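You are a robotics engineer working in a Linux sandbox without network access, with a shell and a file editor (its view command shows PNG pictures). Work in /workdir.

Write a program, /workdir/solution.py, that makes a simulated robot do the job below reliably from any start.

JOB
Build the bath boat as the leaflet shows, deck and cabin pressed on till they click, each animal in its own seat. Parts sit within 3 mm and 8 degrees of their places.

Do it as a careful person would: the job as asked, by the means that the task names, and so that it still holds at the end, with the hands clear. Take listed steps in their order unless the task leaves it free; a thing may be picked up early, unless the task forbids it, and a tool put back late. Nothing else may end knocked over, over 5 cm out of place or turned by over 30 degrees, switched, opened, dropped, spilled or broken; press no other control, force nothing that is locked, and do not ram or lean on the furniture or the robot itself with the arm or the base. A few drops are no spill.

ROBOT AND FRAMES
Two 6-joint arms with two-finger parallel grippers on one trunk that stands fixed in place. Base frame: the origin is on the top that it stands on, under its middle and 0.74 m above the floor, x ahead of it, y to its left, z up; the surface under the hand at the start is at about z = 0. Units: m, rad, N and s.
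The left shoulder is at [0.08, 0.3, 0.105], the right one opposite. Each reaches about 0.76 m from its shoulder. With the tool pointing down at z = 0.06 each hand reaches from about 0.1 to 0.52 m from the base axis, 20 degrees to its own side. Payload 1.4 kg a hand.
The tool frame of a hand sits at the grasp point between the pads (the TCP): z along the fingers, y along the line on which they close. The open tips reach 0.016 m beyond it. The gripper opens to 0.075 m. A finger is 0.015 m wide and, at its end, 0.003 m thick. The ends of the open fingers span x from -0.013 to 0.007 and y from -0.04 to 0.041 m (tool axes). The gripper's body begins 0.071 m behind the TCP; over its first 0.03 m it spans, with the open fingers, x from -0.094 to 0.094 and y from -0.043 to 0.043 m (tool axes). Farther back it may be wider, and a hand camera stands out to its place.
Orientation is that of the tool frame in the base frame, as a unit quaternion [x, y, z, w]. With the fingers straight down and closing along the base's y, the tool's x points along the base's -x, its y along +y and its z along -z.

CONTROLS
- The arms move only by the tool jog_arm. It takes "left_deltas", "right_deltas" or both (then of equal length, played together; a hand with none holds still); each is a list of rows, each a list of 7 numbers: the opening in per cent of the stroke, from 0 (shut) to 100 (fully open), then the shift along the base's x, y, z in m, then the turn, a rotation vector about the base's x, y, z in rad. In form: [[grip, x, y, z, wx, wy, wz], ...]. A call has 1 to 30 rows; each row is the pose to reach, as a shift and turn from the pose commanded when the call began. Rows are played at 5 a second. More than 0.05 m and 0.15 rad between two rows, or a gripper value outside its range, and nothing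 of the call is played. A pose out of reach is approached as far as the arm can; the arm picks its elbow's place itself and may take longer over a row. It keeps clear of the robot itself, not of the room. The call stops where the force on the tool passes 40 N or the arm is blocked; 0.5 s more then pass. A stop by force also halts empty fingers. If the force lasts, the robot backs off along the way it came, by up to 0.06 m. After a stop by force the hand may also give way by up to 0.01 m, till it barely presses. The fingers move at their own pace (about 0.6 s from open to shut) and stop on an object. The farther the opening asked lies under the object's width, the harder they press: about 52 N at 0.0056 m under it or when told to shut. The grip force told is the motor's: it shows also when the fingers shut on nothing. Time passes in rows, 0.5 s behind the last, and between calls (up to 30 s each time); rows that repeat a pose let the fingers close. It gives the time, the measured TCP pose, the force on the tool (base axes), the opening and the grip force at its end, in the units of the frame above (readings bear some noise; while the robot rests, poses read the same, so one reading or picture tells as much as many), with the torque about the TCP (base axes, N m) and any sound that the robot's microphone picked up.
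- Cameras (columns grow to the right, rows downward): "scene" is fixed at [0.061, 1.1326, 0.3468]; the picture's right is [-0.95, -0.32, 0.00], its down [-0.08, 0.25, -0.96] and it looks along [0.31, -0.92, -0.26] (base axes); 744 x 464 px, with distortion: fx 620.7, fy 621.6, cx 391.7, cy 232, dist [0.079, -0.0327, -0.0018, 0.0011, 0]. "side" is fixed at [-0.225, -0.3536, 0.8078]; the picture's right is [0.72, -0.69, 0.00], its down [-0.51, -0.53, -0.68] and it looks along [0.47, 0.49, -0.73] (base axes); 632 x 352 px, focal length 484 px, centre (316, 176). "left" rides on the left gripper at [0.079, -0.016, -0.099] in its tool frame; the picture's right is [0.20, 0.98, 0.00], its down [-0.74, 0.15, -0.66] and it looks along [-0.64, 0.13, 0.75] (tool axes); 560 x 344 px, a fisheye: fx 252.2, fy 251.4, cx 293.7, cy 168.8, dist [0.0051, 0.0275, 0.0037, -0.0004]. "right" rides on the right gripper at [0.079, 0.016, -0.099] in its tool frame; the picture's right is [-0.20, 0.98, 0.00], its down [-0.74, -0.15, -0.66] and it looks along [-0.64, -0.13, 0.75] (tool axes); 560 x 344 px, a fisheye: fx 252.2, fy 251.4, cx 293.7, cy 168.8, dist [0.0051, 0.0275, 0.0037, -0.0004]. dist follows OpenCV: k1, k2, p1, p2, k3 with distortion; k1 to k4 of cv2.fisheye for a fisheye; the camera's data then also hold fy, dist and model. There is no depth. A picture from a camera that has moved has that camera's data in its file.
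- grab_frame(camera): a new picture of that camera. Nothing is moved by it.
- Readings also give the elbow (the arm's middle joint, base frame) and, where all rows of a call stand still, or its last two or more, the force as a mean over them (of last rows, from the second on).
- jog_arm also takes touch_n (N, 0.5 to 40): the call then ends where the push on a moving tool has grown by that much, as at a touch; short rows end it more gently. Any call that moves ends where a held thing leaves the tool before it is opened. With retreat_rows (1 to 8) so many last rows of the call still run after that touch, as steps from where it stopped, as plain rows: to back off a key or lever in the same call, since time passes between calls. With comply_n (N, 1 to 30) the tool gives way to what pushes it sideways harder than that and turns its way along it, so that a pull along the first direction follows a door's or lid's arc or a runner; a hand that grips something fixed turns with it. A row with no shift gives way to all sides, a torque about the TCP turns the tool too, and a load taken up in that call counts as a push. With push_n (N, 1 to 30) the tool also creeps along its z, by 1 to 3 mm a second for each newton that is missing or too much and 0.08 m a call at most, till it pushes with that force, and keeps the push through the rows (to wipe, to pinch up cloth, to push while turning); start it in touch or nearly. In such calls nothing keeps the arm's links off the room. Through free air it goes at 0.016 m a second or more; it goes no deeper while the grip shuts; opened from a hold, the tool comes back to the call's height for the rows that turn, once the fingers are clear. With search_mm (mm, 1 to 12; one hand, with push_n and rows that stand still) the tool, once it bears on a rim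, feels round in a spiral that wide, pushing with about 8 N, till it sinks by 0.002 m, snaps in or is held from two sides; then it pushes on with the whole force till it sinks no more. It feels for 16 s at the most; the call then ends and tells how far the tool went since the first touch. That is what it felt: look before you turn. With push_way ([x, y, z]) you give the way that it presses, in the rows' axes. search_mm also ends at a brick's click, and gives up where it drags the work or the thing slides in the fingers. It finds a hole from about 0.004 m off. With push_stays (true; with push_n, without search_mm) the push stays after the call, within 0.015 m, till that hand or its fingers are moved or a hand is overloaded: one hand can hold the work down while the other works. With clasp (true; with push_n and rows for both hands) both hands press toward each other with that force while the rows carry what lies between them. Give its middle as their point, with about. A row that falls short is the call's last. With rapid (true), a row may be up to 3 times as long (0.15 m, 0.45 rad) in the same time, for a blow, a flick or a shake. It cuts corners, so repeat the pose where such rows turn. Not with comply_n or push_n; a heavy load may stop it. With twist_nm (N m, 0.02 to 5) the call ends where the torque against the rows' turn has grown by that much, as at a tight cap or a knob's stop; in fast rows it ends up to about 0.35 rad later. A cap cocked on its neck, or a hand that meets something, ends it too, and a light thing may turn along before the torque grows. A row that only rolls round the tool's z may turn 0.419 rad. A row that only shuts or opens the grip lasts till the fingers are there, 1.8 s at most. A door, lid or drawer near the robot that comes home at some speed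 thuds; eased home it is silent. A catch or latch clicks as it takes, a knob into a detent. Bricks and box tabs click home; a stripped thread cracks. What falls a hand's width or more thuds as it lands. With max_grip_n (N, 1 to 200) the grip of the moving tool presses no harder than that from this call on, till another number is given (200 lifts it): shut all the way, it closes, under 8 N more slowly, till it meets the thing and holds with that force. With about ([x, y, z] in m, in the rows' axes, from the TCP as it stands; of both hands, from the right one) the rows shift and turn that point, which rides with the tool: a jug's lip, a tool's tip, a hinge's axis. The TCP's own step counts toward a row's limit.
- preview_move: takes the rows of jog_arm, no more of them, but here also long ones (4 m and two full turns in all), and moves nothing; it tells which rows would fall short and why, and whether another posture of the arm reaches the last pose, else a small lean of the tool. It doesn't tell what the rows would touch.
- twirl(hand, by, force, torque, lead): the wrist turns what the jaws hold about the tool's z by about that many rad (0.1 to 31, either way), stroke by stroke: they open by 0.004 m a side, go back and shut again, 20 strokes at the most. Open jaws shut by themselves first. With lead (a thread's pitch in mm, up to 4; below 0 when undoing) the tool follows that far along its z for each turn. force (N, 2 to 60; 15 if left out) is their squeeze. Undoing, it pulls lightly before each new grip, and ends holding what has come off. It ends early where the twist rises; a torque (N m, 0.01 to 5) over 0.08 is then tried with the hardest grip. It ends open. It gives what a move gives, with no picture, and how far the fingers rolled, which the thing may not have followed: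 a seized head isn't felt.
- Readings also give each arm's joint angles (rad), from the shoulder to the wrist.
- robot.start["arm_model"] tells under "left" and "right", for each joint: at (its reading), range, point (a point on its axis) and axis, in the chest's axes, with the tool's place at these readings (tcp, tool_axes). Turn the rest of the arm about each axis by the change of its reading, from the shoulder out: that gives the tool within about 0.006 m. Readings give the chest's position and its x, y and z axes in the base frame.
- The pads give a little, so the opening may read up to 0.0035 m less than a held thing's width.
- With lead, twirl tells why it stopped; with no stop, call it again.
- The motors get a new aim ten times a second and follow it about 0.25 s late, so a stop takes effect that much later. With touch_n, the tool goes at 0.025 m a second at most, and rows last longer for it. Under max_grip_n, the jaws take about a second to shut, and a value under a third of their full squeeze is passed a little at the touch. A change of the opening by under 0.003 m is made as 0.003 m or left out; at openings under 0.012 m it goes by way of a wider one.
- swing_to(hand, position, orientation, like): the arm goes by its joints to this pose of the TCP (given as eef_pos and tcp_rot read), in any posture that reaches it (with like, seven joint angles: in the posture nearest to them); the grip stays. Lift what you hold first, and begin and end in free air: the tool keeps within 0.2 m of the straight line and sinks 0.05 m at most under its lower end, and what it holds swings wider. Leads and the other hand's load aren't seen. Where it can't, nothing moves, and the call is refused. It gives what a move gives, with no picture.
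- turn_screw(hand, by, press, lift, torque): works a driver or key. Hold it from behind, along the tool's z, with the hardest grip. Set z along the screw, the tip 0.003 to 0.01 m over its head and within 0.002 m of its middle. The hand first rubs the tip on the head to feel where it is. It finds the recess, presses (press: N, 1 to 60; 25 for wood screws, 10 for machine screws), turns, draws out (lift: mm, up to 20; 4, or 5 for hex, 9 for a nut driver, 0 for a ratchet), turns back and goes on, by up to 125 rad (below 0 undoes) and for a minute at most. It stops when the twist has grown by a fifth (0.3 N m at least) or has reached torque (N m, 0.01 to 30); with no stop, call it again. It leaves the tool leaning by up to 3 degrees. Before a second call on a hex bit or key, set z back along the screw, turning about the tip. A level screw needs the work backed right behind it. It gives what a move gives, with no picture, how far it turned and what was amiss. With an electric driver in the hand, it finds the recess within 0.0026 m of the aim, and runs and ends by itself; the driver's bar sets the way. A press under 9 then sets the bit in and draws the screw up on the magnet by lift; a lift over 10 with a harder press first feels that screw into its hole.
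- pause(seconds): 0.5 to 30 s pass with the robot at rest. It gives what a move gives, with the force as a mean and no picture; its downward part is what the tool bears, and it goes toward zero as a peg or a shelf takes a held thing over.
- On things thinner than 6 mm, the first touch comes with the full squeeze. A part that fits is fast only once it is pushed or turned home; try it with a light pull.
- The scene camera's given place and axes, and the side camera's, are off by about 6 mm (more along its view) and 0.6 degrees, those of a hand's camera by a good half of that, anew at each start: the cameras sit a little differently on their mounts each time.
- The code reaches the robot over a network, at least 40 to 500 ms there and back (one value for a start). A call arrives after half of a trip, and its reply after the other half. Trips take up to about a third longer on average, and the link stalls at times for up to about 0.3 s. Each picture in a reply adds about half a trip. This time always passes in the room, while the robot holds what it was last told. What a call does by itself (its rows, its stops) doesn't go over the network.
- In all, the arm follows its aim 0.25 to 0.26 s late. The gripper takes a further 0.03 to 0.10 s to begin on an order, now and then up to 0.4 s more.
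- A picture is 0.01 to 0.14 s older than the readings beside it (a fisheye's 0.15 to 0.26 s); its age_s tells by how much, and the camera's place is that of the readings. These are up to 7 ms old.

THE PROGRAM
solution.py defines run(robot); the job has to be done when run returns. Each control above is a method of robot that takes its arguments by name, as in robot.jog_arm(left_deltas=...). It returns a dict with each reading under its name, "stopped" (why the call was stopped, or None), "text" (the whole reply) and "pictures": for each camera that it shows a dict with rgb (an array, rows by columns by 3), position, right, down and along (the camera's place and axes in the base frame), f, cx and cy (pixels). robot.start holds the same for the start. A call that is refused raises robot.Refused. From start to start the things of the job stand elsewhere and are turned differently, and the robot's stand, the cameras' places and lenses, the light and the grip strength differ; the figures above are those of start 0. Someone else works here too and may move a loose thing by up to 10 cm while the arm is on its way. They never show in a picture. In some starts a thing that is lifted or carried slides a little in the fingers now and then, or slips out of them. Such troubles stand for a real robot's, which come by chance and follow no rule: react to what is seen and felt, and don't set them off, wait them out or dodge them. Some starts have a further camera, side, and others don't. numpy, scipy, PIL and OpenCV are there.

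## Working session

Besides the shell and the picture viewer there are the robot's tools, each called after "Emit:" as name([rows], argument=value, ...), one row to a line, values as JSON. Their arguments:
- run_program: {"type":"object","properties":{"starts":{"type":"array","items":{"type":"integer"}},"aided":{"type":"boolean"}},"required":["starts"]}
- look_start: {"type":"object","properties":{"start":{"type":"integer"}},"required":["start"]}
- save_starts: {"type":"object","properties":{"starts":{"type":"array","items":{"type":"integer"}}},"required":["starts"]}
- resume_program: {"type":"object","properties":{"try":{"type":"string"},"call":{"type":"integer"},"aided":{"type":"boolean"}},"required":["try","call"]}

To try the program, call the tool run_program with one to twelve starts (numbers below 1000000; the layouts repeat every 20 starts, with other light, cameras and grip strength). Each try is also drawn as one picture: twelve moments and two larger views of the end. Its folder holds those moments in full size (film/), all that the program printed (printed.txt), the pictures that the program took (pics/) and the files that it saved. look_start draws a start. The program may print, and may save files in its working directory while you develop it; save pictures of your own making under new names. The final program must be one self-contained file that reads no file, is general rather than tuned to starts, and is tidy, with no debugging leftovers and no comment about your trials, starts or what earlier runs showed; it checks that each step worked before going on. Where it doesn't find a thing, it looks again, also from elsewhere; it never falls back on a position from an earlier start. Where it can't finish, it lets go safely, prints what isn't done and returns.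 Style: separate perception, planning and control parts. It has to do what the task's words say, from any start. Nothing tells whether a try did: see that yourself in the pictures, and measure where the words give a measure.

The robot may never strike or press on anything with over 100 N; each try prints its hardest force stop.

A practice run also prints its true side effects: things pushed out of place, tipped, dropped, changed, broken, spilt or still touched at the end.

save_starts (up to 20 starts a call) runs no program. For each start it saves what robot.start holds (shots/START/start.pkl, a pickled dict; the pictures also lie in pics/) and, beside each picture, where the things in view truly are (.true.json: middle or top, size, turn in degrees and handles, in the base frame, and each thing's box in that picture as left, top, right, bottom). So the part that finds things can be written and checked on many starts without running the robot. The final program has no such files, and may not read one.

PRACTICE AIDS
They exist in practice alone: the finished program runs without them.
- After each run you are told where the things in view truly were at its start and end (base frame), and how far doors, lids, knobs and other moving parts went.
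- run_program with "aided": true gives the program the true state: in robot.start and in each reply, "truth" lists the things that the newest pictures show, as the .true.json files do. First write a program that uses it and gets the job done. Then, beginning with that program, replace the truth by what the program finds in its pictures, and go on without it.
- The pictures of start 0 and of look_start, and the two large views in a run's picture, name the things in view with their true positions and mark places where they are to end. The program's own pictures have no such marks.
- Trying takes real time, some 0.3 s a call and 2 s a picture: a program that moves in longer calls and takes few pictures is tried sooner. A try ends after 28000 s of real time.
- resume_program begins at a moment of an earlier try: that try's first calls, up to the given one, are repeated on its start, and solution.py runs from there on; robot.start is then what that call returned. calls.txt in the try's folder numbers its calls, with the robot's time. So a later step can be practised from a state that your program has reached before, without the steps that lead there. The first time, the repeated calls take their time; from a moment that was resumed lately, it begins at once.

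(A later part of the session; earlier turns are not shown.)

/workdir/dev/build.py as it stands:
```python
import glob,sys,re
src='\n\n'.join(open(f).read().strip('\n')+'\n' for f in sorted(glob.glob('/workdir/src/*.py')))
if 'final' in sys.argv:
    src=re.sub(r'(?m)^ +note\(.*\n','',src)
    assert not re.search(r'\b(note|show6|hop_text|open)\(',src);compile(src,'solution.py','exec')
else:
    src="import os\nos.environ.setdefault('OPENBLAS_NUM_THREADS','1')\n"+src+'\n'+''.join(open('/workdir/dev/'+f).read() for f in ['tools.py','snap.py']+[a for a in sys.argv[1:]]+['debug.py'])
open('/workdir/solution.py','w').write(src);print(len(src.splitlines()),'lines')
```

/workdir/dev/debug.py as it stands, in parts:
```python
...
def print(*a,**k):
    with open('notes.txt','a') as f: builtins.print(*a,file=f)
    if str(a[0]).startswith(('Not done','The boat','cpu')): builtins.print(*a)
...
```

View /workdir/dev/v/a.png

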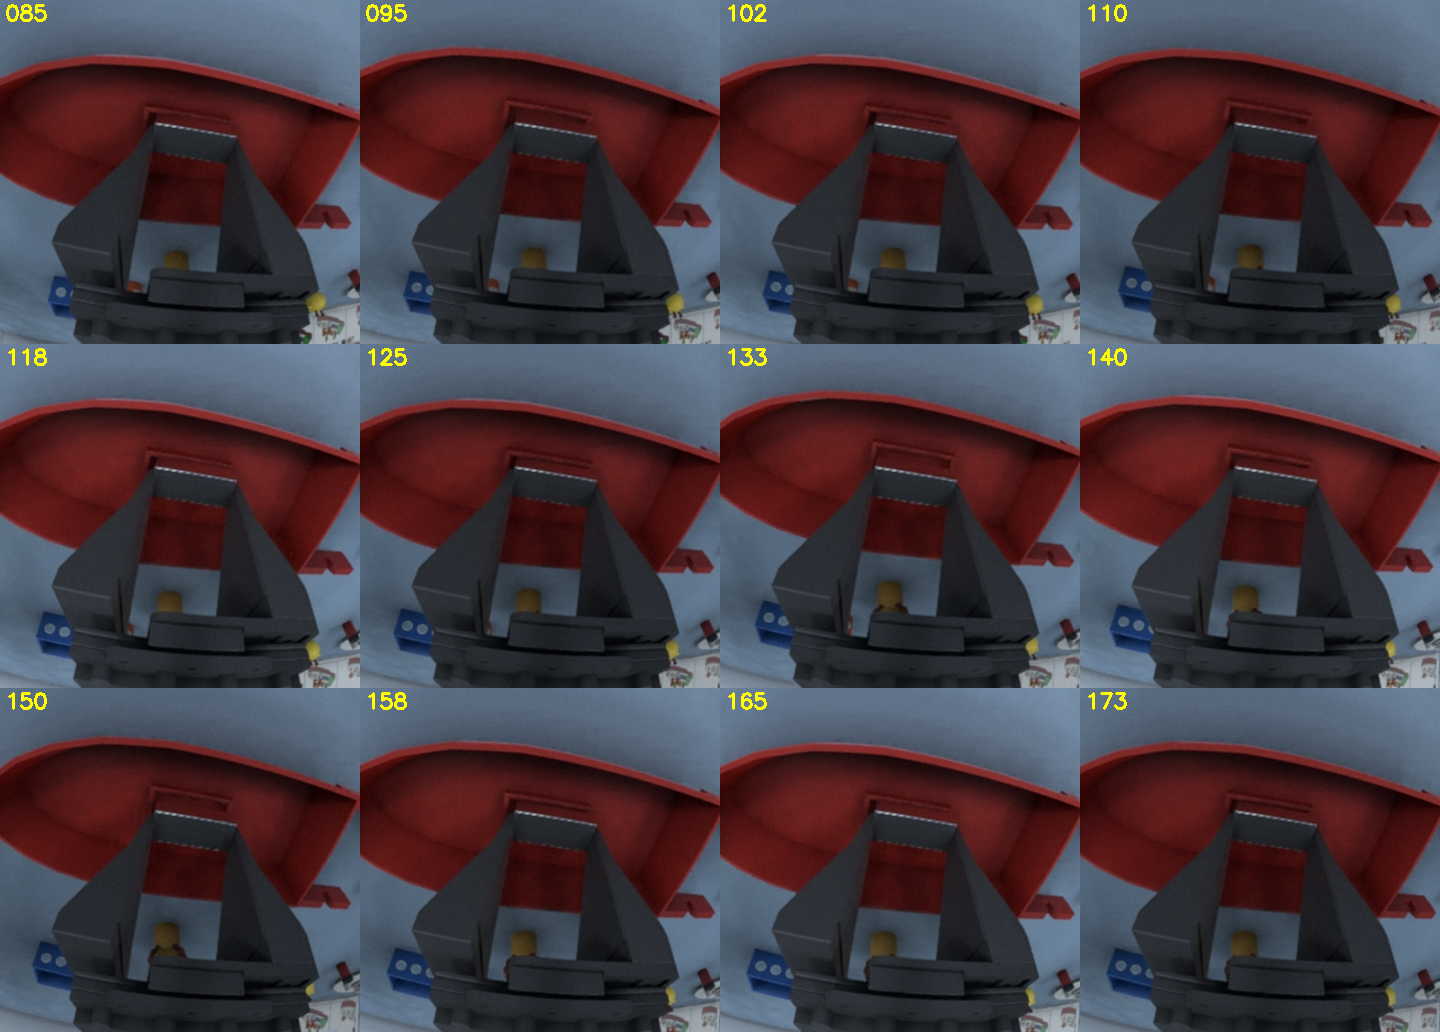

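```bash
cd /workdir/runs/034_start200; python3 - <<'E'
import glob,cv2,numpy as np
fs=[f for f in sorted(glob.glob('pics/*_left.png')) if 174<=int(f[5:8])<=250]
fs=fs[::2][:12]
ims=[]
for f in fs:
    im=cv2.imread(f)[:, 100:460]; cv2.putText(im,f[5:8],(5,20),0,0.7,(0,255,255),2); ims.append(im)
while len(ims)%4: ims.append(np.zeros_like(ims[0]))
cv2.imwrite('/workdir/dev/v/a.png',np.vstack([np.hstack(ims[i:i+4]) for i in range(0,len(ims),4)]))
E
```

```text
(no output)
```

View /workdir/dev/v/a.png

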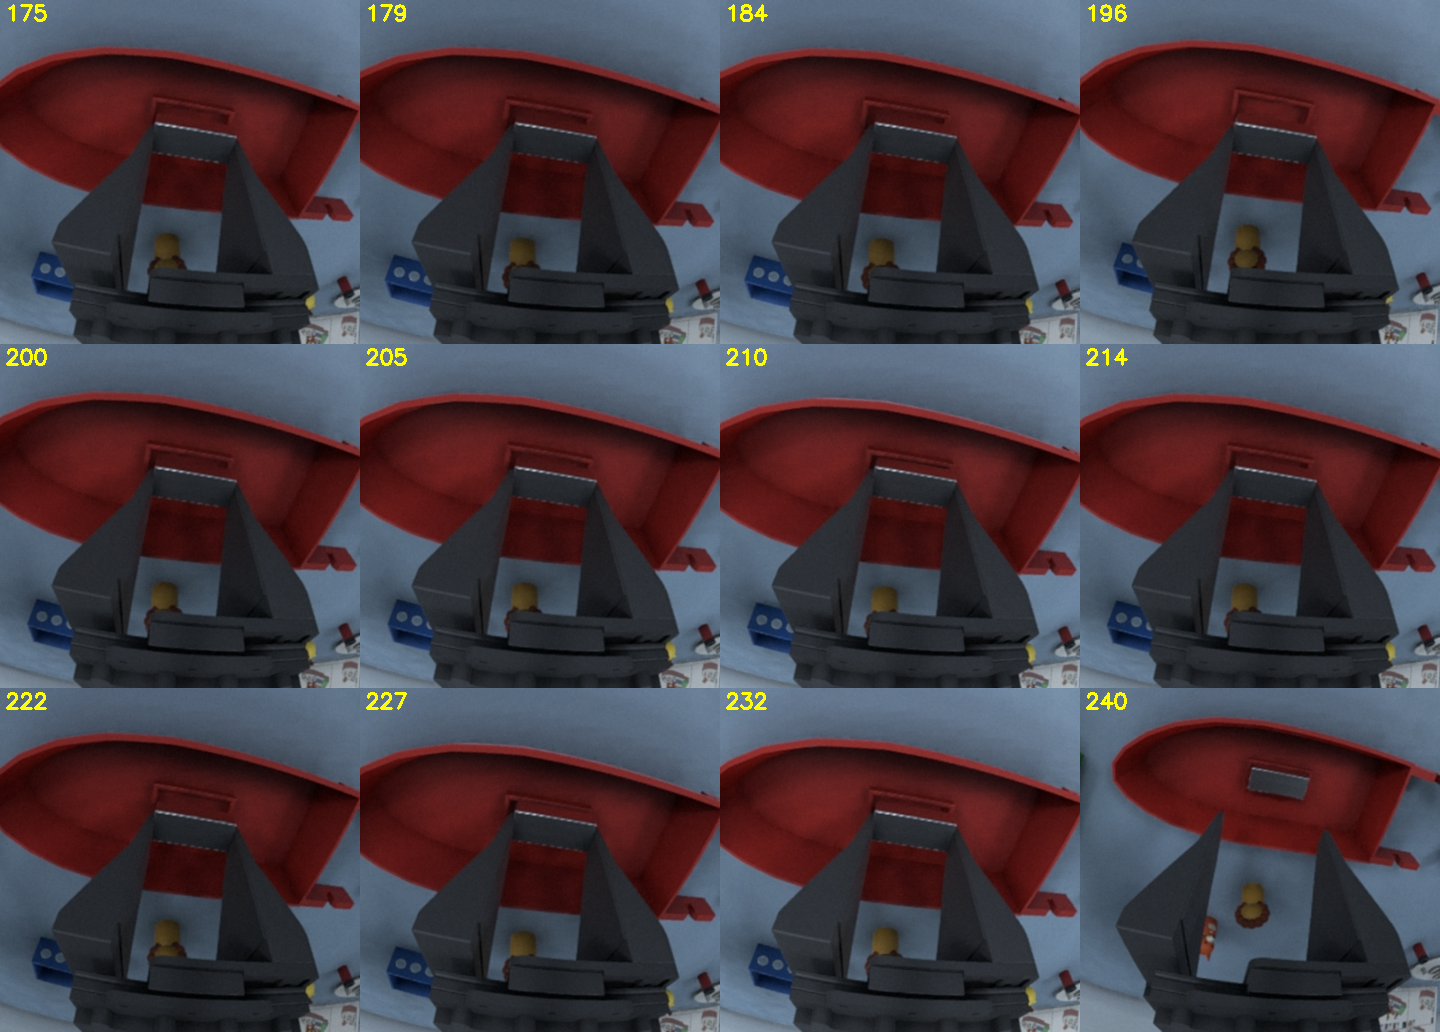

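```bash
cd /workdir/runs/034_start200; python3 - <<'E'
import glob,cv2,numpy as np
fs=[f for f in sorted(glob.glob('pics/*_left.png')) if 236<=int(f[5:8])<=300]
print(fs)
a=cv2.imread('pics/240_left.png')[30:170,220:420]
b=cv2.imread('pics/232_left.png')[60:200,200:400]
cv2.imwrite('/workdir/dev/v/a.png',cv2.resize(np.hstack([b,a]),None,fx=3.5,fy=3.5,interpolation=cv2.INTER_CUBIC))
E
cd /workdir; cat src/52_skills.py
```

```text
['pics/240_left.png', 'pics/246_left.png', 'pics/248_left.png', 'pics/250_left.png', 'pics/253_left.png', 'pics/257_left.png', 'pics/259_left.png', 'pics/261_left.png', 'pics/263_left.png', 'pics/266_left.png', 'pics/272_left.png', 'pics/276_left.png', 'pics/278_left.png', 'pics/280_left.png', 'pics/282_left.png', 'pics/285_left.png', 'pics/288_left.png', 'pics/291_left.png', 'pics/293_left.png', 'pics/295_left.png', 'pics/297_left.png', 'pics/300_left.png']
# ======================================================================================
# Control: looking, picking and placing
# ======================================================================================


class Worker:
    """The skills of the two hands, each checked by their cameras."""

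    def __init__(self, robot):
        self.world = World(robot.start)
        self.driver, self.scout = Driver(robot, self.world), Scout(self.world)
        for name, picture in sorted(robot.start["pictures"].items(), key=lambda item: item[0] in SIDES):
            self.scout.take_in(self.world.observe(name, picture))

    def look(self, arm):
        look = self.driver.look(arm.side)
        self.scout.take_in(look)
        return look

    def sight(self, arm, thing, surely=False):
        """Look, and tell whether some of a thing is seen. That it is gone is a setback."""
        seen = any(other.root is thing.root for other in self.look(arm).fits)
        if not thing.root.found or surely and not seen:
            self.scout.renew(thing.frame[:3, 3])
            raise Setback(f"the {thing.name} isn't seen where it was")
        return seen

    def visit(self, views):
        """Take a picture from the best of the views that can be got to."""
        for _, arm, joints in views[:6]:
            if self.driver.travel(arm, joints, SAFE_HEIGHT):
                if arm.width < STROKE / 2:
                    self.driver.set_fingers(arm, STROKE)
                return self.look(arm)
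        return None

    def survey(self, wanted, most=30):
        """Look over the table until the wanted parts are found or nothing is left to see."""
        for _ in range(most):
            if all(part.found for part in wanted):
                return
            views = self.scout.next_views()
            if not views or views[0][0] < 4 or self.visit(views) is None:
                return

    def examine(self, parts):
        """Take a picture of some parts from a new side."""
        points = np.array([carry(part.frame, part.mesh.middle) for part in parts])
        return self.visit(self.scout.views_of(points, np.ones(len(points))))

    def park(self, arm, other_links):
        """Fold an arm where it leaves room for the other one."""
        self._go_to_any(arm, waiting_postures(self.world, arm, other_links)[:40:5], SAFE_HEIGHT)

    def _go_to_any(self, arm, postures, floor):
        for joints in postures:
            if self.driver.travel(arm, joints, floor):
                return

    def make_way(self, arm, other_links):
        room = Room(self.world, arm, arm.width, without=self.world.things)
        room.avoid(other_links)
        if np.min(arm.sign * arm.links[3:, 1, 3]) < 0.2 or room.clearance(arm.joints[None])[0] < 0.02:
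            self.park(arm, other_links)

    def reach(self, arm, tool, floor):
        goal = arm.joints_for(tool)
        if np.isnan(goal).any():
            raise Setback("a pose is out of reach")
        self.make_way(self.world.other(arm), arm.links_at(goal))
        if not self.driver.travel(arm, goal, floor):
            raise Setback(f"the {arm.side} arm finds no way", 0.5)

    def withdraw(self, arm):
        """Get some room: lift a load straight up, or draw empty fingers back."""
        way = UP if arm.held else -arm.frame[:3, 2]
        distance = Room.as_it_is(self.world, arm).way_out(arm.frame, way, LIFT)
        if distance > 0:
            self.driver.glide(arm, shift(*way * distance) @ arm.frame)
        if arm.held is None:
            self._get_clear(arm)

    def _get_clear(self, arm):
        """Where a straight line ends at the arm's reach, go on until the fingers are free to move."""
        postures = np.r_[[arm.joints], detours(arm.joints, arm.joints, 200)]
        gaps = np.min([Room(self.world, arm, width).clearance(postures) for width in (0, arm.width, STROKE)], 0)
        if gaps[0] < AMPLE:
            ways = norm((postures - arm.joints) * JOINT_PACE) - 10 * gaps.clip(max=LIFT)
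            self._go_to_any(arm, postures[np.argsort(ways)[:3]], 0)

    def open_hand(self, arm, width):
        """Set the empty fingers, and make sure that nothing gets between them."""
        self.driver.set_fingers(arm, width)
        if arm.width > width + 4 * MM:
            self.driver.set_fingers(arm, STROKE)
            raise Setback("something is between the fingers")

    def pick(self, hop):
        part, arm, driver, grasps = hop.part, hop.arm, self.driver, grasps_of(hop.part.design)
        depth, width, planned = grasps.depths[hop.pick], grasps.widths[hop.pick], part.frame

        def tool(back=0.0):
            return backed(part.frame @ grasps.tools[hop.pick], back)

        self.open_hand(arm, width + PICK_SLACK)
        self.reach(arm, tool(depth + 2 * STANDOFF), TALLEST_PART + 0.01)
        self.sight(arm, part)
        for back in (depth + STANDOFF, 0, 0, 0):
            moved = difference(part.frame, planned)
            if norm(moved[:3]) > 0.02 or norm(moved[3:]) > 0.35:
                raise Setback(f"the {part.name} lies otherwise than planned for")
            driver.approach(arm, tool(max(back, depth) + STANDOFF), tool(back), max(depth + 3 * MM - back, 0))
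            self.sight(arm, part, surely=back > 0)
            error = np.abs(difference(tool(), arm.frame).reshape(2, 3) @ arm.frame[:3, :3])
            note("pick error", show6(error.ravel()))
            if np.all(error < [(2 * MM, 2.5 * MM, 1.7 * MM), (3 * DEG,) * 3]):
                break
        if norm(error[0]) > 4 * MM:
            raise Setback(f"the fingers don't get to the {part.name}")
        driver.set_fingers(arm, 0)
        note("width", arm.width, width)
        if not -4.5 * MM < arm.width - width < 2 * MM:
            part.loosen(part.play(5, 10))
            driver.set_fingers(arm, width + PICK_SLACK)
            raise Setback(f"the fingers missed the {part.name}")
        self.world.table.known = np.r_[self.world.table.known, part.footprint]
        self._take_hold(arm, part, grasps.pinch_of(hop.pick), grasps.tools[hop.pick])
        self.withdraw(arm)
        self.look(arm)
        note("in hand", show6(difference(invert(part.local), grasps.tools[hop.pick])))

    @staticmethod
    def _take_hold(arm, part, pinch, grasp):
        """Let a part ride on a hand whose pads have centred it and squared its faces."""
        point, closing = carry(part.frame, np.array(pinch.at) * MM), arm.frame[:3, 1]
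        about_point = lever(arm.frame[:3, :3], part.frame[:3, 3] - point)
        part.loosen(about_point @ spread((0.4, 3, 0.3), (1.5, 0.7, 3)) @ about_point.T)
        part.taken_from = part.frame
        part.hand_to(arm, 0)
        part.touched, arm.held, arm.grip = False, part, arm.width
        skew = np.cross(part.frame[:3, :3] @ grasp[:3, 1], closing)
        axes = [unit(np.cross(part.frame[:3, 2], closing))] + [part.frame[:3, 2]] * (pinch.ways != ANY_WAY)
        part.constrain(arm, np.array([np.r_[closing, np.cross(point - part.frame[:3, 3], closing)]]
                                     + [np.r_[0, 0, 0, axis] for axis in axes]),
                       np.r_[closing @ (arm.frame[:3, 3] - point), np.array(axes) @ skew],
                       [0.3 * MM] + [1.2 * DEG] * len(axes))

    def let_go(self, arm, parent):
        """Open as widely as there is room, and draw back."""
        part, arm.held = arm.held, None
        part.hand_to(parent, spread((0.6, 0.6, 1.2), 1.5))
        for slack in (PICK_SLACK, 0.008, RELEASE_SLACK):
            width = np.clip(arm.grip + slack + 1 * MM, 0.013, STROKE)
            if Room(self.world, arm, width, without=[part]).clearance(arm.joints[None])[0] > 2.5 * MM:
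                break
        self.driver.set_fingers(arm, width)
        self.withdraw(arm)

    def put_down(self, hop):
        part, arm, driver, grasps = hop.part, hop.arm, self.driver, grasps_of(hop.part.design)
        site = hop.site @ grasps.tools[hop.place] @ invert(grasps.tools[hop.pick])

        def tool(height):
            return raised(site, height) @ invert(part.local)

        self.reach(arm, tool(2 * LIFT), 0)
        self.look(arm)
        driver.approach(arm, tool(2 * LIFT), tool(LIFT))
        driver.approach(arm, tool(LIFT), tool(0), learn=False)
        for height in np.array([-2.5, -5, -7.5, -10]) * MM:
            driver.carry_on(arm, tool(height + 2.5 * MM), tool(height))
            note("put", show6(difference(part.frame, site)), driver.push_on(arm))
            if part.frame[2, 3] - site[2, 3] > height + 1.5 * MM:
                break
        else:
            raise Setback(f"nothing bears the {part.name}")
        driver.relax(arm)
        self.let_go(arm, None)
        if part.upright:
            part.lay(1, 2)
        else:
            part.loosen(spread(2, 4))
        self.sight(arm, part)


class Seating:
    """Gets a held part into its seat: lines it up by sight, and tries again where it meets a rim."""

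    TRIES = 10

    def __init__(self, worker, hop):
        part = hop.part
        self.worker, self.world, self.driver = worker, worker.world, worker.driver
        self.part, self.arm, self.entry = part, hop.arm, part.design.entry * MM
        self.base = self.world.parts[part.design.base]
        self.boat, tools = self.base.root, grasps_of(part.design).tools
        self.turn = tools[hop.place] @ invert(tools[hop.pick])
        self.aside = np.zeros(2)  # a deliberate offset, to feel for the way in
        room = Room(self.world, self.arm, self.arm.width, (part.mesh, part.local), self.world.arms.values())
        self.clear = self.entry + np.clip(room.way_out(self.tool(self.entry), UP, 6 * MM), 6 * MM, None)

    def tool(self, height):
        """The tool pose at which the part is that high over its seat."""
        return seat_of(self.world, self.part) @ shift(*self.aside, height) @ self.turn @ invert(self.part.local)

    def offset(self):
        return difference(invert(seat_of(self.world, self.part)) @ self.part.frame, shift(*self.aside) @ self.turn)

    def carry_out(self):
        worker, arm, planned = self.worker, self.arm, self.boat.frame
        self._find_boat()
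        if norm(difference(self.boat.frame, planned) * [1, 1, 1, 0.1, 0.1, 0.1]) > 0.02:
            raise Setback("the boat has moved")
        self.driver.approach(arm, self.tool(self.clear + LIFT), self.tool(self.clear))
        for attempt in range(self.TRIES):
            self.aside = max(attempt - 2, 0) ** 0.5 * 0.6 * MM * rot_z(2.4 * attempt)[:2, 0]
            self._line_up()
            if self._enter() and self._go_home():
                return self._leave()
            worker.withdraw(arm)
            self.boat.lay(0.5, 0.5)
            if attempt % 4 == 1:
                worker.examine([self.part])
        raise Setback(f"the {self.part.name} doesn't go in")

    def _find_boat(self):
        """Come over the seat with the boat seen anew, from the side if the load hides it."""
        over = self.tool(self.clear + LIFT)
        self.worker.reach(self.arm, over, 0)
        if self.worker.sight(self.arm, self.boat):
            return
        for side in BOTH:
            joints = self.arm.joints_for(shift(*self.boat.frame[:3, :3] @ (0, 0.05 * side, 0.02)) @ over)
            if self.driver.travel(self.arm, joints, 0) and self.worker.sight(self.arm, self.boat):
                return self.worker.reach(self.arm, self.tool(self.clear + LIFT), 0)
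        self.worker.sight(self.arm, self.boat, surely=True)

    def _approach(self, height, learn):
        self.driver.approach(self.arm, self.tool(self.clear + LIFT), self.tool(height), self.clear - height, learn)

    def _line_up(self):
        self.worker.sight(self.arm, self.boat)
        for _ in range(4):
            self._approach(self.entry + 3 * MM, learn=True)
            self.worker.sight(self.arm, self.boat)
            note("hover", show6(self.offset() - np.eye(6)[2] * self.entry), show6(np.sqrt(np.diag(self.world.belief.doubt(self.part.jacobian_against(self.base))))))
            if norm(self.offset()[:2]) < 0.9 * MM and norm(self.offset()[3:]) < 1.2 * DEG:
                return

    def _enter(self):
        """Lower the part a little way in, and tell whether it went."""
        self.boat.touched, self.driver.heard = True, ""
        self._approach(self.entry - 1 * MM, learn=False)
        self.driver.carry_on(self.arm, self.tool(self.entry - 1 * MM), self.tool(self.entry - 5 * MM))
        self.worker.sight(self.arm, self.boat)
        note("enter", show6(self.offset() - np.eye(6)[2] * self.entry), self.driver.push_on(self.arm))
        sunk = self.entry - self.offset()[2]
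        return sunk > (1.3 if self.entry < 6 * MM else 2.2) * MM and norm(self.offset()[:2]) < 4 * MM

    def _go_home(self):
        """Lower the part to its seat; press one that has a catch until it is heard to click."""
        self.driver.carry_on(self.arm, self.tool(self.entry - 5 * MM), self.tool(-2 * MM))
        note("home", show6(self.offset()), self.driver.push_on(self.arm), self.driver.heard)
        if not self.part.design.clicks:
            return True
        for force in (8, 13, 18, 23, 28, 32):
            self.driver.press(self.arm, carry(self.arm.frame, (0, 0, FINGER_TIP - 2 * MM)), force)
            note("press", force, show6(self.offset()), self.driver.reply[self.arm.side + "_mean force"], self.driver.reply[self.arm.side + "_wrist_torque"], self.driver.heard)
            if any(sound in self.driver.heard for sound in ("snap", "click")):
                return True
        self.driver.relax(self.arm)
        return False

    def _leave(self):
        self.driver.relax(self.arm)
        dragged = norm(self.offset()[:2]) / MM
        self.boat.lay(dragged / 2, dragged / 2)
        if self.part.design.turns != ROUND:
            self.part.rename_turn(invert(self.turn))
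        self.worker.let_go(self.arm, self.base)
        self.boat.lay(0.7, 0.5)
```

View /workdir/dev/v/a.png

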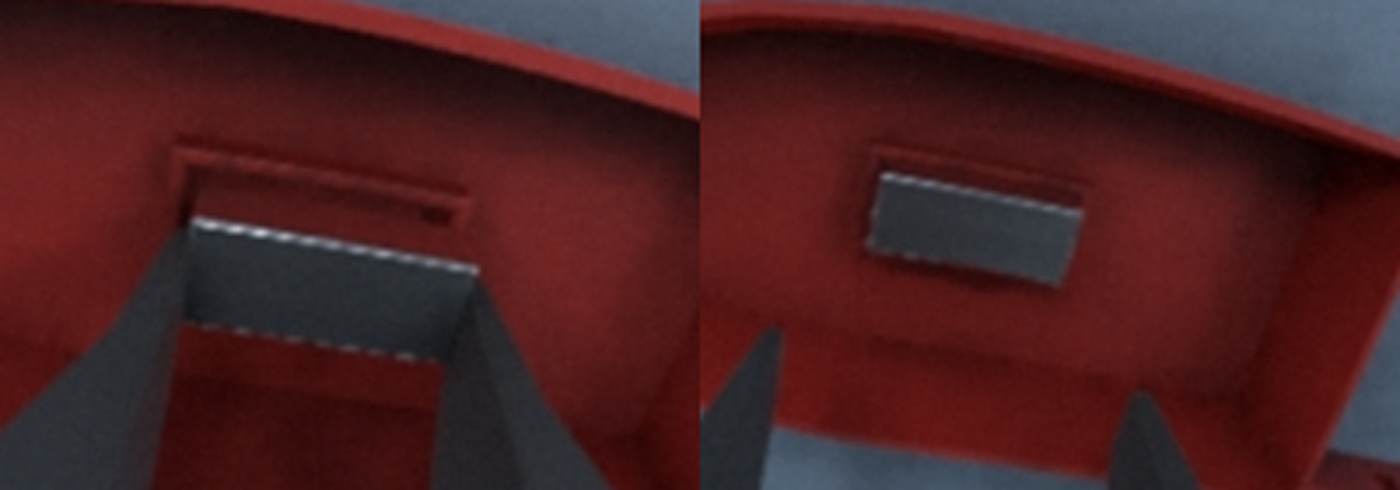

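```bash
cd /workdir; cp solution.py /workdir/final_034.py; cp -r src src_034; cd dev; python3 build.py; cat rel.py | head -30; cat ../src/50_driver.py
```

```text
3517 lines
# rel.py RUN PART a b : true and believed pose of a part against its seat
from load import *
r,name=sys.argv[1:3];a,b=map(int,sys.argv[3:5])
for n in snaps(r):
    if a<=n<=b:
        w,cam,pic,truth=snap(r,n);p=w.parts[name];T=true_frames(truth or [])
        if 'hull' not in T or name not in T: print(n,'-');continue
        h=T['hull'];e=invert(h@nominal_frame(p.design))@T[name];tu=p.design.turns or 1
        print(n,cam[0],'true [%.1f %.1f %.1f | %.0f]'%(*(e[:3,3]/MM),wrap(heading(e)*tu)/tu/DEG),'believed before',show6(seat_error(w,p)),'hull',(h[:3,3]/MM).round(),round(heading(h)/DEG),'held'*p.held)
# ======================================================================================
# Control: the motors
# ======================================================================================


class Setback(Exception):
    """Something didn't go as planned; the step is taken up again from what is then seen."""

    def __init__(self, reason, gravity=1):
        super().__init__(reason)
        self.gravity = gravity


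MISHAPS = (Setback, ValueError, IndexError, RuntimeError, cv2.error)  # with what a poor picture can lead to


class Driver:
    """Moves the arms through joint readings, commanding each joint ahead by its friction."""

    FRICTION = np.array([5.4, 7.6, 11.5, 1, 3.5, 9.3]) / 1000  # how far a joint trails its command
    LOAD_FRICTION = np.array([0, 1.36, 0, 6.5, 6.2, 0]) / 1000  # and how much more for each N m on it
    SAG = np.array([0, -2, -1.7, -8.5, 7.5, 0]) / 1000  # how far it trails whichever way it runs
    STIFFNESS = np.array([80, 80, 80, 10, 10, 10])  # N m / rad
    RUN_UP = np.array([9, 20, 18, 18, 12, 9]) / 1000  # how far a joint must run to stop as expected
    TOUCH = 13  # N; an upward force on an open hand that friction doesn't account for

    def __init__(self, robot, world):
        self.robot, self.world = robot, world
        self.commands = {side: arm.joints for side, arm in world.arms.items()}
        self.grips = dict.fromkeys(SIDES, 100.0)
        self.ways = {side: np.zeros(6) for side in SIDES}  # the way in which each joint is driven
        self.runs = {side: np.ones(6) for side in SIDES}  # the same in the last approach
        self.sags = dict.fromkeys(SIDES, self.SAG)  # as learnt in this posture
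        self.practice = dict.fromkeys(SIDES, 0)  # from how many approaches
        self.reply, self.heard = robot.start, ""

    def friction(self, arm):
        return self.FRICTION + self.LOAD_FRICTION * np.abs(arm.torques)

    def lead(self, arm, ways):
        """How far ahead of its goal each joint is commanded when it runs a given way."""
        return self.sags[arm.side] + ways * self.friction(arm)

    def look(self, camera):
        return self.world.observe(camera, self.robot.grab_frame(camera=camera)["pictures"][camera])

    def send(self, arm, commands):
        """Play joint commands; a stop before their end is a setback."""
        if np.isnan(commands).any():
            raise Setback("a pose is out of reach")
        rows = [self.commands[arm.side]]
        for command in commands:
            rows += list(self._steps(arm.sign, rows[-1], command))
        for begin in range(0, len(rows) - 1, 20):
            played = np.array(rows[begin:begin + 21])
            tools = ideal_tool(arm.sign, played)
            deltas = np.c_[np.full(len(tools) - 1, self.grips[arm.side]), difference(tools[1:], tools[0])]
            try:
                self.reply = self.robot.jog_arm(**{arm.side + "_deltas": deltas.tolist()})
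            except self.robot.Refused as refusal:
                raise Setback(f"a move of the {arm.side} arm was refused") from refusal
            self.heard += str(self.reply.get("heard", ""))
            self._keep_track(arm, played, tools)
            self._check(arm, played[-1])

    def _keep_track(self, arm, rows, tools):
        """Work out what the arms are now commanded to, also where a move didn't run to its end."""
        self.commands[arm.side] = rows[-1]
        short = re.search(r"row (\d+): .*short by ([\d.]+) m and ([\d.]+) rad", self.reply["text"])
        if self.reply["stopped"]:
            self.commands = {side: World.joints_in(self.reply, side) for side in SIDES}
        elif short:
            last, joints = int(short[1]), World.joints_in(self.reply, arm.side)
            step = norm(difference(tools[last], tools[last - 1]).reshape(2, 3)) @ (1, 0.2)
            lack = min((float(short[2]) + 0.2 * float(short[3])) / (step + 1e-9), 1)
            self.commands[arm.side] = np.clip(rows[last] + lack * (rows[last - 1] - rows[last]),
                                              joints + self.lead(arm, -1.5), joints + self.lead(arm, 1.5))
        self.world.read(self.reply, self.commands)

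    def _check(self, arm, asked):
        """Make sure that a move has ended as it should."""
        if arm.held and arm.width < arm.grip - 3 * MM:
            raise Setback(f"the {arm.held.name} has slipped out")
        if self.reply["stopped"]:
            raise Setback(f"the {arm.side} arm was stopped")
        if self.grips[arm.side] > 0 and self.reply[arm.side + "_wrist_force"][2] > self.TOUCH:
            arm.balks.append(arm.joints)
            raise Setback(f"the {arm.side} hand has come down on something")
        if np.abs(asked - self.commands[arm.side]).max() > 0.02:
            arm.balks.append(arm.joints)
            raise Setback(f"the {arm.side} arm fell short", 0.5)

    @staticmethod
    def _steps(sign, start, end):
        for count in itertools.count(2):
            rows = np.linspace(start, end, count)
            tools = ideal_tool(sign, rows)
            steps = difference(tools[1:], tools[:-1])
            if norm(steps[:, :3]).max() < 0.042 and norm(steps[:, 3:]).max() < 0.125:
                return rows[1:]

    def follow(self, arm, rows):
        """Move through rows of readings."""
        ways, commands = self.ways[arm.side], []
        for step, row in zip(np.diff(rows, axis=0, prepend=arm.joints[None]), rows):
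            ways[:] = np.where(np.abs(step) > 1e-4, np.sign(step), ways)
            commands.append(row + self.lead(arm, ways))
        self.send(arm, commands + commands[-1:])

    def travel(self, arm, goal, floor):
        """Go to a posture round all that is in the way. Tells whether there was a way."""
        room = Room.as_it_is(self.world, arm)
        for margin in (0.02, 0.012, 0.006, 0.003) if np.isfinite(goal).all() else ():
            route = room.route(arm.joints, goal, floor * margin / 0.02, margin)
            if route is not None:
                self.sags[arm.side], self.practice[arm.side] = self.SAG, 0
                self.follow(arm, np.concatenate([np.linspace(a, b, int(norm((b - a) * JOINT_PACE) / 0.04) + 2)[1:]
                                                 for a, b in zip(route, route[1:])]))
                return True
        return False

    @staticmethod
    def line(arm, start, end, shares, ways):
        """The readings that take the tool along a straight line."""
        step = difference(end, start)
        return np.array([arm.fine_joints_for(nudge(start, share * step), ways) for share in shares])

    def glide(self, arm, end):
        """Move the tool in a straight line from where it is."""
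        count = int(norm(end[:3, 3] - arm.frame[:3, 3]) / 0.007) + 2
        shares = np.r_[0, 0.02, np.linspace(0, 1, count)[1:]]
        rows = self.line(arm, arm.frame, end, shares, arm.drive)
        self.follow(arm, (rows - np.outer(1 - shares, rows[0] - arm.joints))[1:])

    def approach(self, arm, start, end, straight=0.0, learn=True):
        """Ease from `start` to `end`, each joint running one way, and learn from where it stops.

        Joints that have little to do take a run-up, which is over `straight` before the end.
        """
        side, length = arm.side, norm(end[:3, 3] - start[:3, 3])
        rates = (arm.joints_for(end) - arm.joints_for(start)) / length
        self.runs[side] = ways = np.where(np.abs(rates) > 0.15, np.sign(rates), self.runs[side])
        times = np.linspace(0, 1, int(length / 0.007) + 7)
        shares = times ** 2 * (3 - 2 * times)
        rows = self.line(arm, start, end, shares, ways)
        run_up = np.maximum(self.RUN_UP - ways * (rows[-1] - rows[0]), 0)
        rows -= np.outer(np.maximum(1 - shares / (1 - straight / length), 0), ways * run_up)
        rows = ways * np.minimum.accumulate((ways * rows)[::-1])[::-1]
        count = int(norm(start[:3, 3] - arm.frame[:3, 3]) / 0.008) + 1
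        back = self.line(arm, arm.frame, start, np.arange(1, count) / count, -ways).reshape(-1, 6)
        self.ways[side] = ways.copy()
        self.send(arm, [*(back + self.lead(arm, -ways * (np.abs(rates) > 0.15))),
                        *(rows[0] + self.lead(arm, share * ways) for share in (-1, -1, 0.5)),
                        *(np.r_[rows[1:], rows[-1:]] + self.lead(arm, ways))])
        if learn:
            self.practice[side] += 1
            overrun = np.clip(arm.joints - rows[-1], -0.02, 0.02)
            note("overrun", (overrun * 1000).round(), ways, show6(joint_twists(arm.sign, arm.links) @ overrun))
            chance = np.clip(overrun, -0.006, 0.006) * min(1 - 1 / (1 + self.practice[side]), 0.65)
            self.sags[side] = self.sags[side] - overrun + chance

    def carry_on(self, arm, start, end):
        """Go on along the line of the last approach, into touch or not."""
        ways = self.runs[arm.side]
        count = int(norm(end[:3, 3] - start[:3, 3]) / 0.002) + 2
        rows = self.line(arm, start, end, np.r_[np.linspace(0, 1, count)[1:], 1, 1], ways)
        self.send(arm, rows + self.lead(arm, ways))

    def press(self, arm, point, force):
        """Bear straight down through a point, commanding each joint ahead by its share of the load."""
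        load = -force * UP
        torques = np.r_[load, np.cross(point - arm.links[6, :3, 3], load)] @ joint_twists(arm.sign, arm.links)
        bend = torques / self.STIFFNESS
        goal = arm.joints + bend + self.lead(arm, np.clip(bend / self.friction(arm), -1, 1))
        self.send(arm, [*np.linspace(self.commands[arm.side], goal, 4)[1:], goal, goal])

    def relax(self, arm):
        """Stop pressing, and stay."""
        self.ways[arm.side] = np.zeros(6)
        self.send(arm, np.linspace(self.commands[arm.side], arm.joints + self.lead(arm, 0), 3)[1:])

    def set_fingers(self, arm, width):
        self.grips[arm.side] = float(np.clip(100 * width / STROKE, 0, 100))
        self.send(arm, [self.commands[arm.side]])
```

Emit:
run_program(starts=[200,204], aided=true)

```text
start 200: the program ran to its end; ended at 945 s after 448 calls; force stops 0; side effects: none; picture: runs/035_start200/film.png
truly, at the start (base frame, m): boat hull middle [0.333, 0.373, 0.02], turned 91.0 degrees; ballast weight middle [0.497, 0.14, 0.008], turned 137.0 degrees; paddle wheel middle [0.303, 0.645, 0.022], turned -134.0 degrees; wheel hood middle [0.299, -0.211, 0.008], turned 70.0 degrees; cabin roof middle [0.13, 0.501, 0.012], turned -113.0 degrees; boat funnel middle [0.415, 0.322, 0.017], turned -146.0 degrees; boat funnel middle [0.244, 0.216, 0.017], turned 137.0 degrees; flag mast middle [0.14, 0.248, 0.034], turned 21.0 degrees; toy lifebuoy middle [0.445, 0.228, 0.005], turned 14.0 degrees; toy lion middle [0.367, 0.022, 0.026], turned 24.0 degrees; toy giraffe middle [0.371, 0.17, 0.035], turned -10.0 degrees; toy fox middle [0.434, -0.014, 0.027], turned 153.0 degrees; boat deck middle [0.476, 0.501, 0.013], turned -92.0 degrees; boat cabin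 middle [0.462, -0.08, 0.017], turned 89.0 degrees; boat leaflet middle [0.66, 0.348, 0.133], turned -90.0 degrees
truly, at the end (base frame, m): boat hull middle [0.223, 0.028, 0.02], turned 61.0 degrees; paddle wheel middle [0.171, -0.065, 0.03], turned 61.0 degrees; wheel hood middle [0.172, -0.065, 0.053], turned -120.0 degrees; cabin roof middle [0.204, -0.005, 0.085], turned 61.0 degrees; boat funnel middle [0.193, -0.024, 0.102], turned 159.0 degrees; boat funnel middle [0.215, 0.014, 0.102], turned 86.0 degrees; flag mast middle [0.2, -0.012, 0.119], turned 60.0 degrees; toy lifebuoy middle [0.275, 0.121, 0.05], turned -14.0 degrees; toy lion middle [0.254, 0.084, 0.071], turned 60.0 degrees; toy giraffe middle [0.216, 0.06, 0.08], turned 62.0 degrees; toy fox middle [0.254, 0.039, 0.072], turned 60.0 degrees; boat deck middle [0.223, 0.028, 0.048], turned 61.0 degrees; boat cabin middle [0.205, -0.005, 0.062], turned 61.0 degrees
The boat is built.
cpu 193 calls 448 rss 466

start 204: the program ran to its end; ended at 1309 s after 565 calls; force stops 0; side effects: none; picture: runs/035_start204/film.png
truly, at the start (base frame, m): boat hull middle [0.377, 0.138, 0.02], turned -131.0 degrees; ballast weight middle [0.254, 0.252, 0.008], turned -139.0 degrees; paddle wheel middle [0.537, 0.391, 0.022], turned -84.0 degrees; wheel hood middle [0.204, 0.028, 0.008], turned 59.0 degrees; cabin roof middle [0.344, 0.403, 0.012], turned 134.0 degrees; boat funnel middle [0.263, 0.189, 0.017], turned 62.0 degrees; boat funnel middle [0.105, -0.124, 0.017], turned 48.0 degrees; flag mast middle [0.447, 0.308, 0.034], turned -141.0 degrees; toy lifebuoy middle [0.37, 0.322, 0.005], turned 106.0 degrees; toy lion middle [0.311, -0.195, 0.026], turned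 -113.0 degrees; toy giraffe middle [0.087, 0.108, 0.035], turned 62.0 degrees; toy fox middle [0.257, -0.132, 0.027], turned -19.0 degrees; boat deck middle [0.613, 0.209, 0.013], turned -135.0 degrees; boat cabin middle [0.29, -0.062, 0.017], turned -153.0 degrees; boat leaflet middle [0.612, -0.02, 0.133], turned -135.0 degrees
truly, at the end (base frame, m): boat hull middle [0.338, 0.15, 0.02], turned 93.0 degrees; ballast weight middle [0.338, 0.16, 0.012], turned 93.0 degrees; paddle wheel middle [0.343, 0.043, 0.03], turned 93.0 degrees; wheel hood middle [0.344, 0.043, 0.053], turned 93.0 degrees; cabin roof middle [0.34, 0.111, 0.085], turned 93.0 degrees; boat funnel middle [0.339, 0.133, 0.102], turned 33.0 degrees; boat funnel middle [0.34, 0.089, 0.102], turned 117.0 degrees; flag mast middle [0.34, 0.103, 0.119], turned 93.0 degrees; toy lifebuoy middle [0.332, 0.256, 0.05], turned 93.0 degrees; toy lion middle [0.335, 0.213, 0.071], turned 93.0 degrees; toy giraffe middle [0.316, 0.172, 0.08], turned 91.0 degrees; toy fox middle [0.358, 0.175, 0.072], turned 93.0 degrees; boat deck middle [0.338, 0.149, 0.048], turned 93.0 degrees; boat cabin middle [0.34, 0.111, 0.062], turned 93.0 degrees
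The boat is built.
cpu 189 calls 565 rss 360
```

```bash
cd /workdir; awk '$1>=56 && $1<=240 {printf "%s%s ", $1, ($4=="grab_frame"?"G":"")}' runs/034_start200/calls.txt; echo; cat > solution.py <<'E'
import numpy as np
def run(robot):
    s=robot.start
    T={t['name']:t for t in s['truth']}
    h=T['boat hull'];b=T.get('ballast weight')
    print(h,b)
    a=np.radians(h['yaw']);d=np.subtract(b['centre'],h['centre'])*1e3
    print('rel',np.cos(a)*d[0]+np.sin(a)*d[1],-np.sin(a)*d[0]+np.cos(a)*d[1],b['centre'][2])
    r=robot.pause(seconds=0.5)
    print(r['text'][:520])
E
```

```text
56G 57 58G 59 60G 61 62G 63 64G 65 66G 67 68 69G 70 71 72G 73G 74 75G 76 77G 78 79G 80 81G 82 83 84G 85 86G 87 88G 89 90G 91 92G 93 94 95G 96 97G 98 99G 100 101G 102 103G 104 105 106G 107 108G 109 110G 111 112G 113 114G 115 116G 117 118 119G 120 121 122G 123G 124 125G 126 127G 128 129 130G 131 132G 133 134G 135 136 137G 138 139G 140 141G 142 143 144G 145 146G 147 148G 149 150G 151 152G 153 154G 155 156 157G 158 159 160G 161 162 163 164 165G 166 167G 168 169G 170 171G 172 173G 174 175G 176 177 178G 179 180G 181 182G 183 184 185G 186 187 188G 189G 190 191G 192 193 194G 195 196G 197 198G 199 200 201G 202 203 204 205 206G 207 208 209 210 211G 212 213G 214 215G 216 217 218G 219 220 221G 222 223G 224 225G 226 227G 228 229 230G 231 232 233 234 235G 236 237 238 239G 240 
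```

Emit:
resume_program(try="034_start200", call=69, aided=true)

```text
start 200: the program ran to its end; ended at 177 s after 1 calls; force stops 0; side effects: boat ballast is still touched; picture: runs/036_start200/film.png
truly, at the start (base frame, m): boat hull middle [0.333, 0.373, 0.02], turned 91.0 degrees; ballast weight middle [0.497, 0.14, 0.008], turned 137.0 degrees; paddle wheel middle [0.303, 0.645, 0.022], turned -134.0 degrees; wheel hood middle [0.299, -0.211, 0.008], turned 70.0 degrees; cabin roof middle [0.13, 0.501, 0.012], turned -113.0 degrees; boat funnel middle [0.415, 0.322, 0.017], turned -146.0 degrees; boat funnel middle [0.244, 0.216, 0.017], turned 137.0 degrees; flag mast middle [0.14, 0.248, 0.034], turned 21.0 degrees; toy lifebuoy middle [0.445, 0.228, 0.005], turned 14.0 degrees; toy lion middle [0.367, 0.022, 0.026], turned 24.0 degrees; toy giraffe middle [0.371, 0.17, 0.035], turned -10.0 degrees; toy fox middle [0.434, -0.014, 0.027], turned 153.0 degrees; boat deck middle [0.476, 0.501, 0.013], turned -92.0 degrees; boat cabin middle [0.462, -0.08, 0.017], turned 89.0 degrees; boat leaflet middle [0.66, 0.348, 0.133], turned -90.0 degrees
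truly, at the end (base frame, m): boat hull middle [0.227, 0.007, 0.02], turned -88.0 degrees; ballast weight middle [0.226, 0.0, 0.018], turned -85.0 degrees; paddle wheel middle [0.303, 0.645, 0.022], turned -134.0 degrees; wheel hood middle [0.299, -0.211, 0.008], turned 70.0 degrees; cabin roof middle [0.13, 0.501, 0.012], turned -113.0 degrees; boat funnel middle [0.415, 0.322, 0.017], turned -146.0 degrees; boat funnel middle [0.244, 0.216, 0.017], turned 137.0 degrees; flag mast middle [0.14, 0.248, 0.034], turned 21.0 degrees; toy lifebuoy middle [0.445, 0.228, 0.005], turned 14.0 degrees; toy lion middle [0.367, 0.022, 0.026], turned 24.0 degrees; toy giraffe middle [0.371, 0.17, 0.035], turned -10.0 degrees; toy fox middle [0.434, -0.014, 0.027], turned 153.0 degrees; boat deck middle [0.476, 0.501, 0.013], turned -92.0 degrees; boat cabin middle [0.462, -0.08, 0.017], turned 89.0 degrees
{'name': 'boat hull', 'centre': [0.227, 0.007, 0.02], 'size': [0.265, 0.092, 0.04], 'yaw': -88.0, 'tilt': 0, 'foot_top_z': [0.0, 0.04]} {'name': 'ballast weight', 'centre': [0.226, 0.0, 0.018], 'size': [0.044, 0.018, 0.016], 'yaw': -85.0, 'tilt': 6, 'foot_top_z': [0.007, 0.028]}
rel 6.9608362924311695 -1.2436873039366043 0.018
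time_s: 176.7
left_eef_pos: [0.2227, -0.011, 0.037]
left_tcp_rot: [-0.023, 0.999, 0.017, -0.044]
left_wrist_force: [2.0, -3.4, 11.9]
left_mean force: [2.94, -2.68, 12.18]
left_wrist_torque: [0.21, 0.16, 0.06]
left_width: 0.0432
left_grip_force: 51.5
left_joint angles: [0.958, 0.497, 0.0, 1.571, 1.15, 1.517, 1.0]
left_elbow: [0.1441, 0.1801, 0.3368]
right_eef_pos: [0.3974, -0.2951, 0.1222]
right_tcp_rot: [0.003, 1.0, 0.005, -0.01]
right_wrist_force: [0.1, 0.6, 0.0]
right_mean force: [-0.04, -0.05, -0.08]
right_wrist
```

Emit:
resume_program(try="034_start200", call=84, aided=true)

```text
start 200: the program ran to its end; ended at 205 s after 1 calls; force stops 0; side effects: boat ballast is still touched; picture: runs/037_start200/film.png
truly, at the start (base frame, m): boat hull middle [0.333, 0.373, 0.02], turned 91.0 degrees; ballast weight middle [0.497, 0.14, 0.008], turned 137.0 degrees; paddle wheel middle [0.303, 0.645, 0.022], turned -134.0 degrees; wheel hood middle [0.299, -0.211, 0.008], turned 70.0 degrees; cabin roof middle [0.13, 0.501, 0.012], turned -113.0 degrees; boat funnel middle [0.415, 0.322, 0.017], turned -146.0 degrees; boat funnel middle [0.244, 0.216, 0.017], turned 137.0 degrees; flag mast middle [0.14, 0.248, 0.034], turned 21.0 degrees; toy lifebuoy middle [0.445, 0.228, 0.005], turned 14.0 degrees; toy lion middle [0.367, 0.022, 0.026], turned 24.0 degrees; toy giraffe middle [0.371, 0.17, 0.035], turned -10.0 degrees; toy fox middle [0.434, -0.014, 0.027], turned 153.0 degrees; boat deck middle [0.476, 0.501, 0.013], turned -92.0 degrees; boat cabin middle [0.462, -0.08, 0.017], turned 89.0 degrees; boat leaflet middle [0.66, 0.348, 0.133], turned -90.0 degrees
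truly, at the end (base frame, m): boat hull middle [0.231, 0.008, 0.02], turned -86.0 degrees; ballast weight middle [0.23, -0.001, 0.018], turned -84.0 degrees; paddle wheel middle [0.303, 0.645, 0.022], turned -134.0 degrees; wheel hood middle [0.299, -0.211, 0.008], turned 70.0 degrees; cabin roof middle [0.13, 0.501, 0.012], turned -113.0 degrees; boat funnel middle [0.415, 0.322, 0.017], turned -146.0 degrees; boat funnel middle [0.244, 0.216, 0.017], turned 137.0 degrees; flag mast middle [0.14, 0.248, 0.034], turned 21.0 degrees; toy lifebuoy middle [0.445, 0.228, 0.005], turned 14.0 degrees; toy lion middle [0.367, 0.022, 0.026], turned 24.0 degrees; toy giraffe middle [0.371, 0.17, 0.035], turned -10.0 degrees; toy fox middle [0.434, -0.014, 0.027], turned 153.0 degrees; boat deck middle [0.476, 0.501, 0.013], turned -92.0 degrees; boat cabin middle [0.462, -0.08, 0.017], turned 89.0 degrees
{'name': 'boat hull', 'centre': [0.231, 0.008, 0.02], 'size': [0.265, 0.092, 0.04], 'yaw': -86.0, 'tilt': 0, 'foot_top_z': [0.0, 0.04]} {'name': 'ballast weight', 'centre': [0.23, -0.001, 0.018], 'size': [0.044, 0.018, 0.016], 'yaw': -84.0, 'tilt': 6, 'foot_top_z': [0.008, 0.028]}
rel 8.908319978594294 -1.6253723139569523 0.018
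time_s: 204.6
left_eef_pos: [0.2274, -0.0116, 0.0374]
left_tcp_rot: [-0.033, 0.999, 0.013, -0.04]
left_wrist_force: [2.2, -3.5, 9.6]
left_mean force: [2.82, -3.09, 10.55]
left_wrist_torque: [0.2, 0.1, 0.08]
left_width: 0.0432
left_grip_force: 51.1
left_joint angles: [0.948, 0.496, 0.0, 1.571, 1.141, 1.518, 1.012]
left_elbow: [0.1451, 0.1821, 0.3368]
right_eef_pos: [0.212, -0.2238, 0.1925]
right_tcp_rot: [-0.044, 0.978, 0.182, 0.093]
right_wrist_force: [1.5, -1.4, 0.3]
right_mean force: [1.02, -0.83, 1.01]
right_wri
```

Emit:
resume_program(try="034_start200", call=95, aided=true)

```text
start 200: the program ran to its end; ended at 224 s after 1 calls; force stops 0; side effects: boat ballast is still touched; picture: runs/038_start200/film.png
truly, at the start (base frame, m): boat hull middle [0.333, 0.373, 0.02], turned 91.0 degrees; ballast weight middle [0.497, 0.14, 0.008], turned 137.0 degrees; paddle wheel middle [0.303, 0.645, 0.022], turned -134.0 degrees; wheel hood middle [0.299, -0.211, 0.008], turned 70.0 degrees; cabin roof middle [0.13, 0.501, 0.012], turned -113.0 degrees; boat funnel middle [0.415, 0.322, 0.017], turned -146.0 degrees; boat funnel middle [0.244, 0.216, 0.017], turned 137.0 degrees; flag mast middle [0.14, 0.248, 0.034], turned 21.0 degrees; toy lifebuoy middle [0.445, 0.228, 0.005], turned 14.0 degrees; toy lion middle [0.367, 0.022, 0.026], turned 24.0 degrees; toy giraffe middle [0.371, 0.17, 0.035], turned -10.0 degrees; toy fox middle [0.434, -0.014, 0.027], turned 153.0 degrees; boat deck middle [0.476, 0.501, 0.013], turned -92.0 degrees; boat cabin middle [0.462, -0.08, 0.017], turned 89.0 degrees; boat leaflet middle [0.66, 0.348, 0.133], turned -90.0 degrees
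truly, at the end (base frame, m): boat hull middle [0.233, 0.008, 0.02], turned -85.0 degrees; ballast weight middle [0.232, 0.0, 0.018], turned -83.0 degrees; paddle wheel middle [0.303, 0.645, 0.022], turned -134.0 degrees; wheel hood middle [0.299, -0.211, 0.008], turned 70.0 degrees; cabin roof middle [0.13, 0.501, 0.012], turned -113.0 degrees; boat funnel middle [0.415, 0.322, 0.017], turned -146.0 degrees; boat funnel middle [0.244, 0.216, 0.017], turned 137.0 degrees; flag mast middle [0.14, 0.248, 0.034], turned 21.0 degrees; toy lifebuoy middle [0.445, 0.228, 0.005], turned 14.0 degrees; toy lion middle [0.367, 0.022, 0.026], turned 24.0 degrees; toy giraffe middle [0.371, 0.17, 0.035], turned -10.0 degrees; toy fox middle [0.434, -0.014, 0.027], turned 153.0 degrees; boat deck middle [0.476, 0.501, 0.013], turned -92.0 degrees; boat cabin middle [0.462, -0.08, 0.017], turned 89.0 degrees
{'name': 'boat hull', 'centre': [0.233, 0.008, 0.02], 'size': [0.265, 0.092, 0.04], 'yaw': -85.0, 'tilt': 0, 'foot_top_z': [0.0, 0.04]} {'name': 'ballast weight', 'centre': [0.232, 0.0, 0.018], 'size': [0.044, 0.018, 0.016], 'yaw': -83.0, 'tilt': 6, 'foot_top_z': [0.008, 0.028]}
rel 7.882401841986306 -1.6934406400730115 0.018
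time_s: 224.1
left_eef_pos: [0.2295, -0.0104, 0.0375]
left_tcp_rot: [-0.044, 0.998, 0.011, -0.039]
left_wrist_force: [2.8, -1.9, 11.7]
left_mean force: [2.43, -2.36, 10.19]
left_wrist_torque: [0.21, 0.07, -0.03]
left_width: 0.0432
left_grip_force: 51.1
left_joint angles: [0.939, 0.49, 0.0, 1.576, 1.138, 1.518, 1.026]
left_elbow: [0.1451, 0.1831, 0.3378]
right_eef_pos: [0.2114, -0.2235, 0.1921]
right_tcp_rot: [-0.044, 0.978, 0.182, 0.092]
right_wrist_force: [1.3, -1.2, 0.0]
right_mean force: [0.79, -0.65, 0.67]
righ
```

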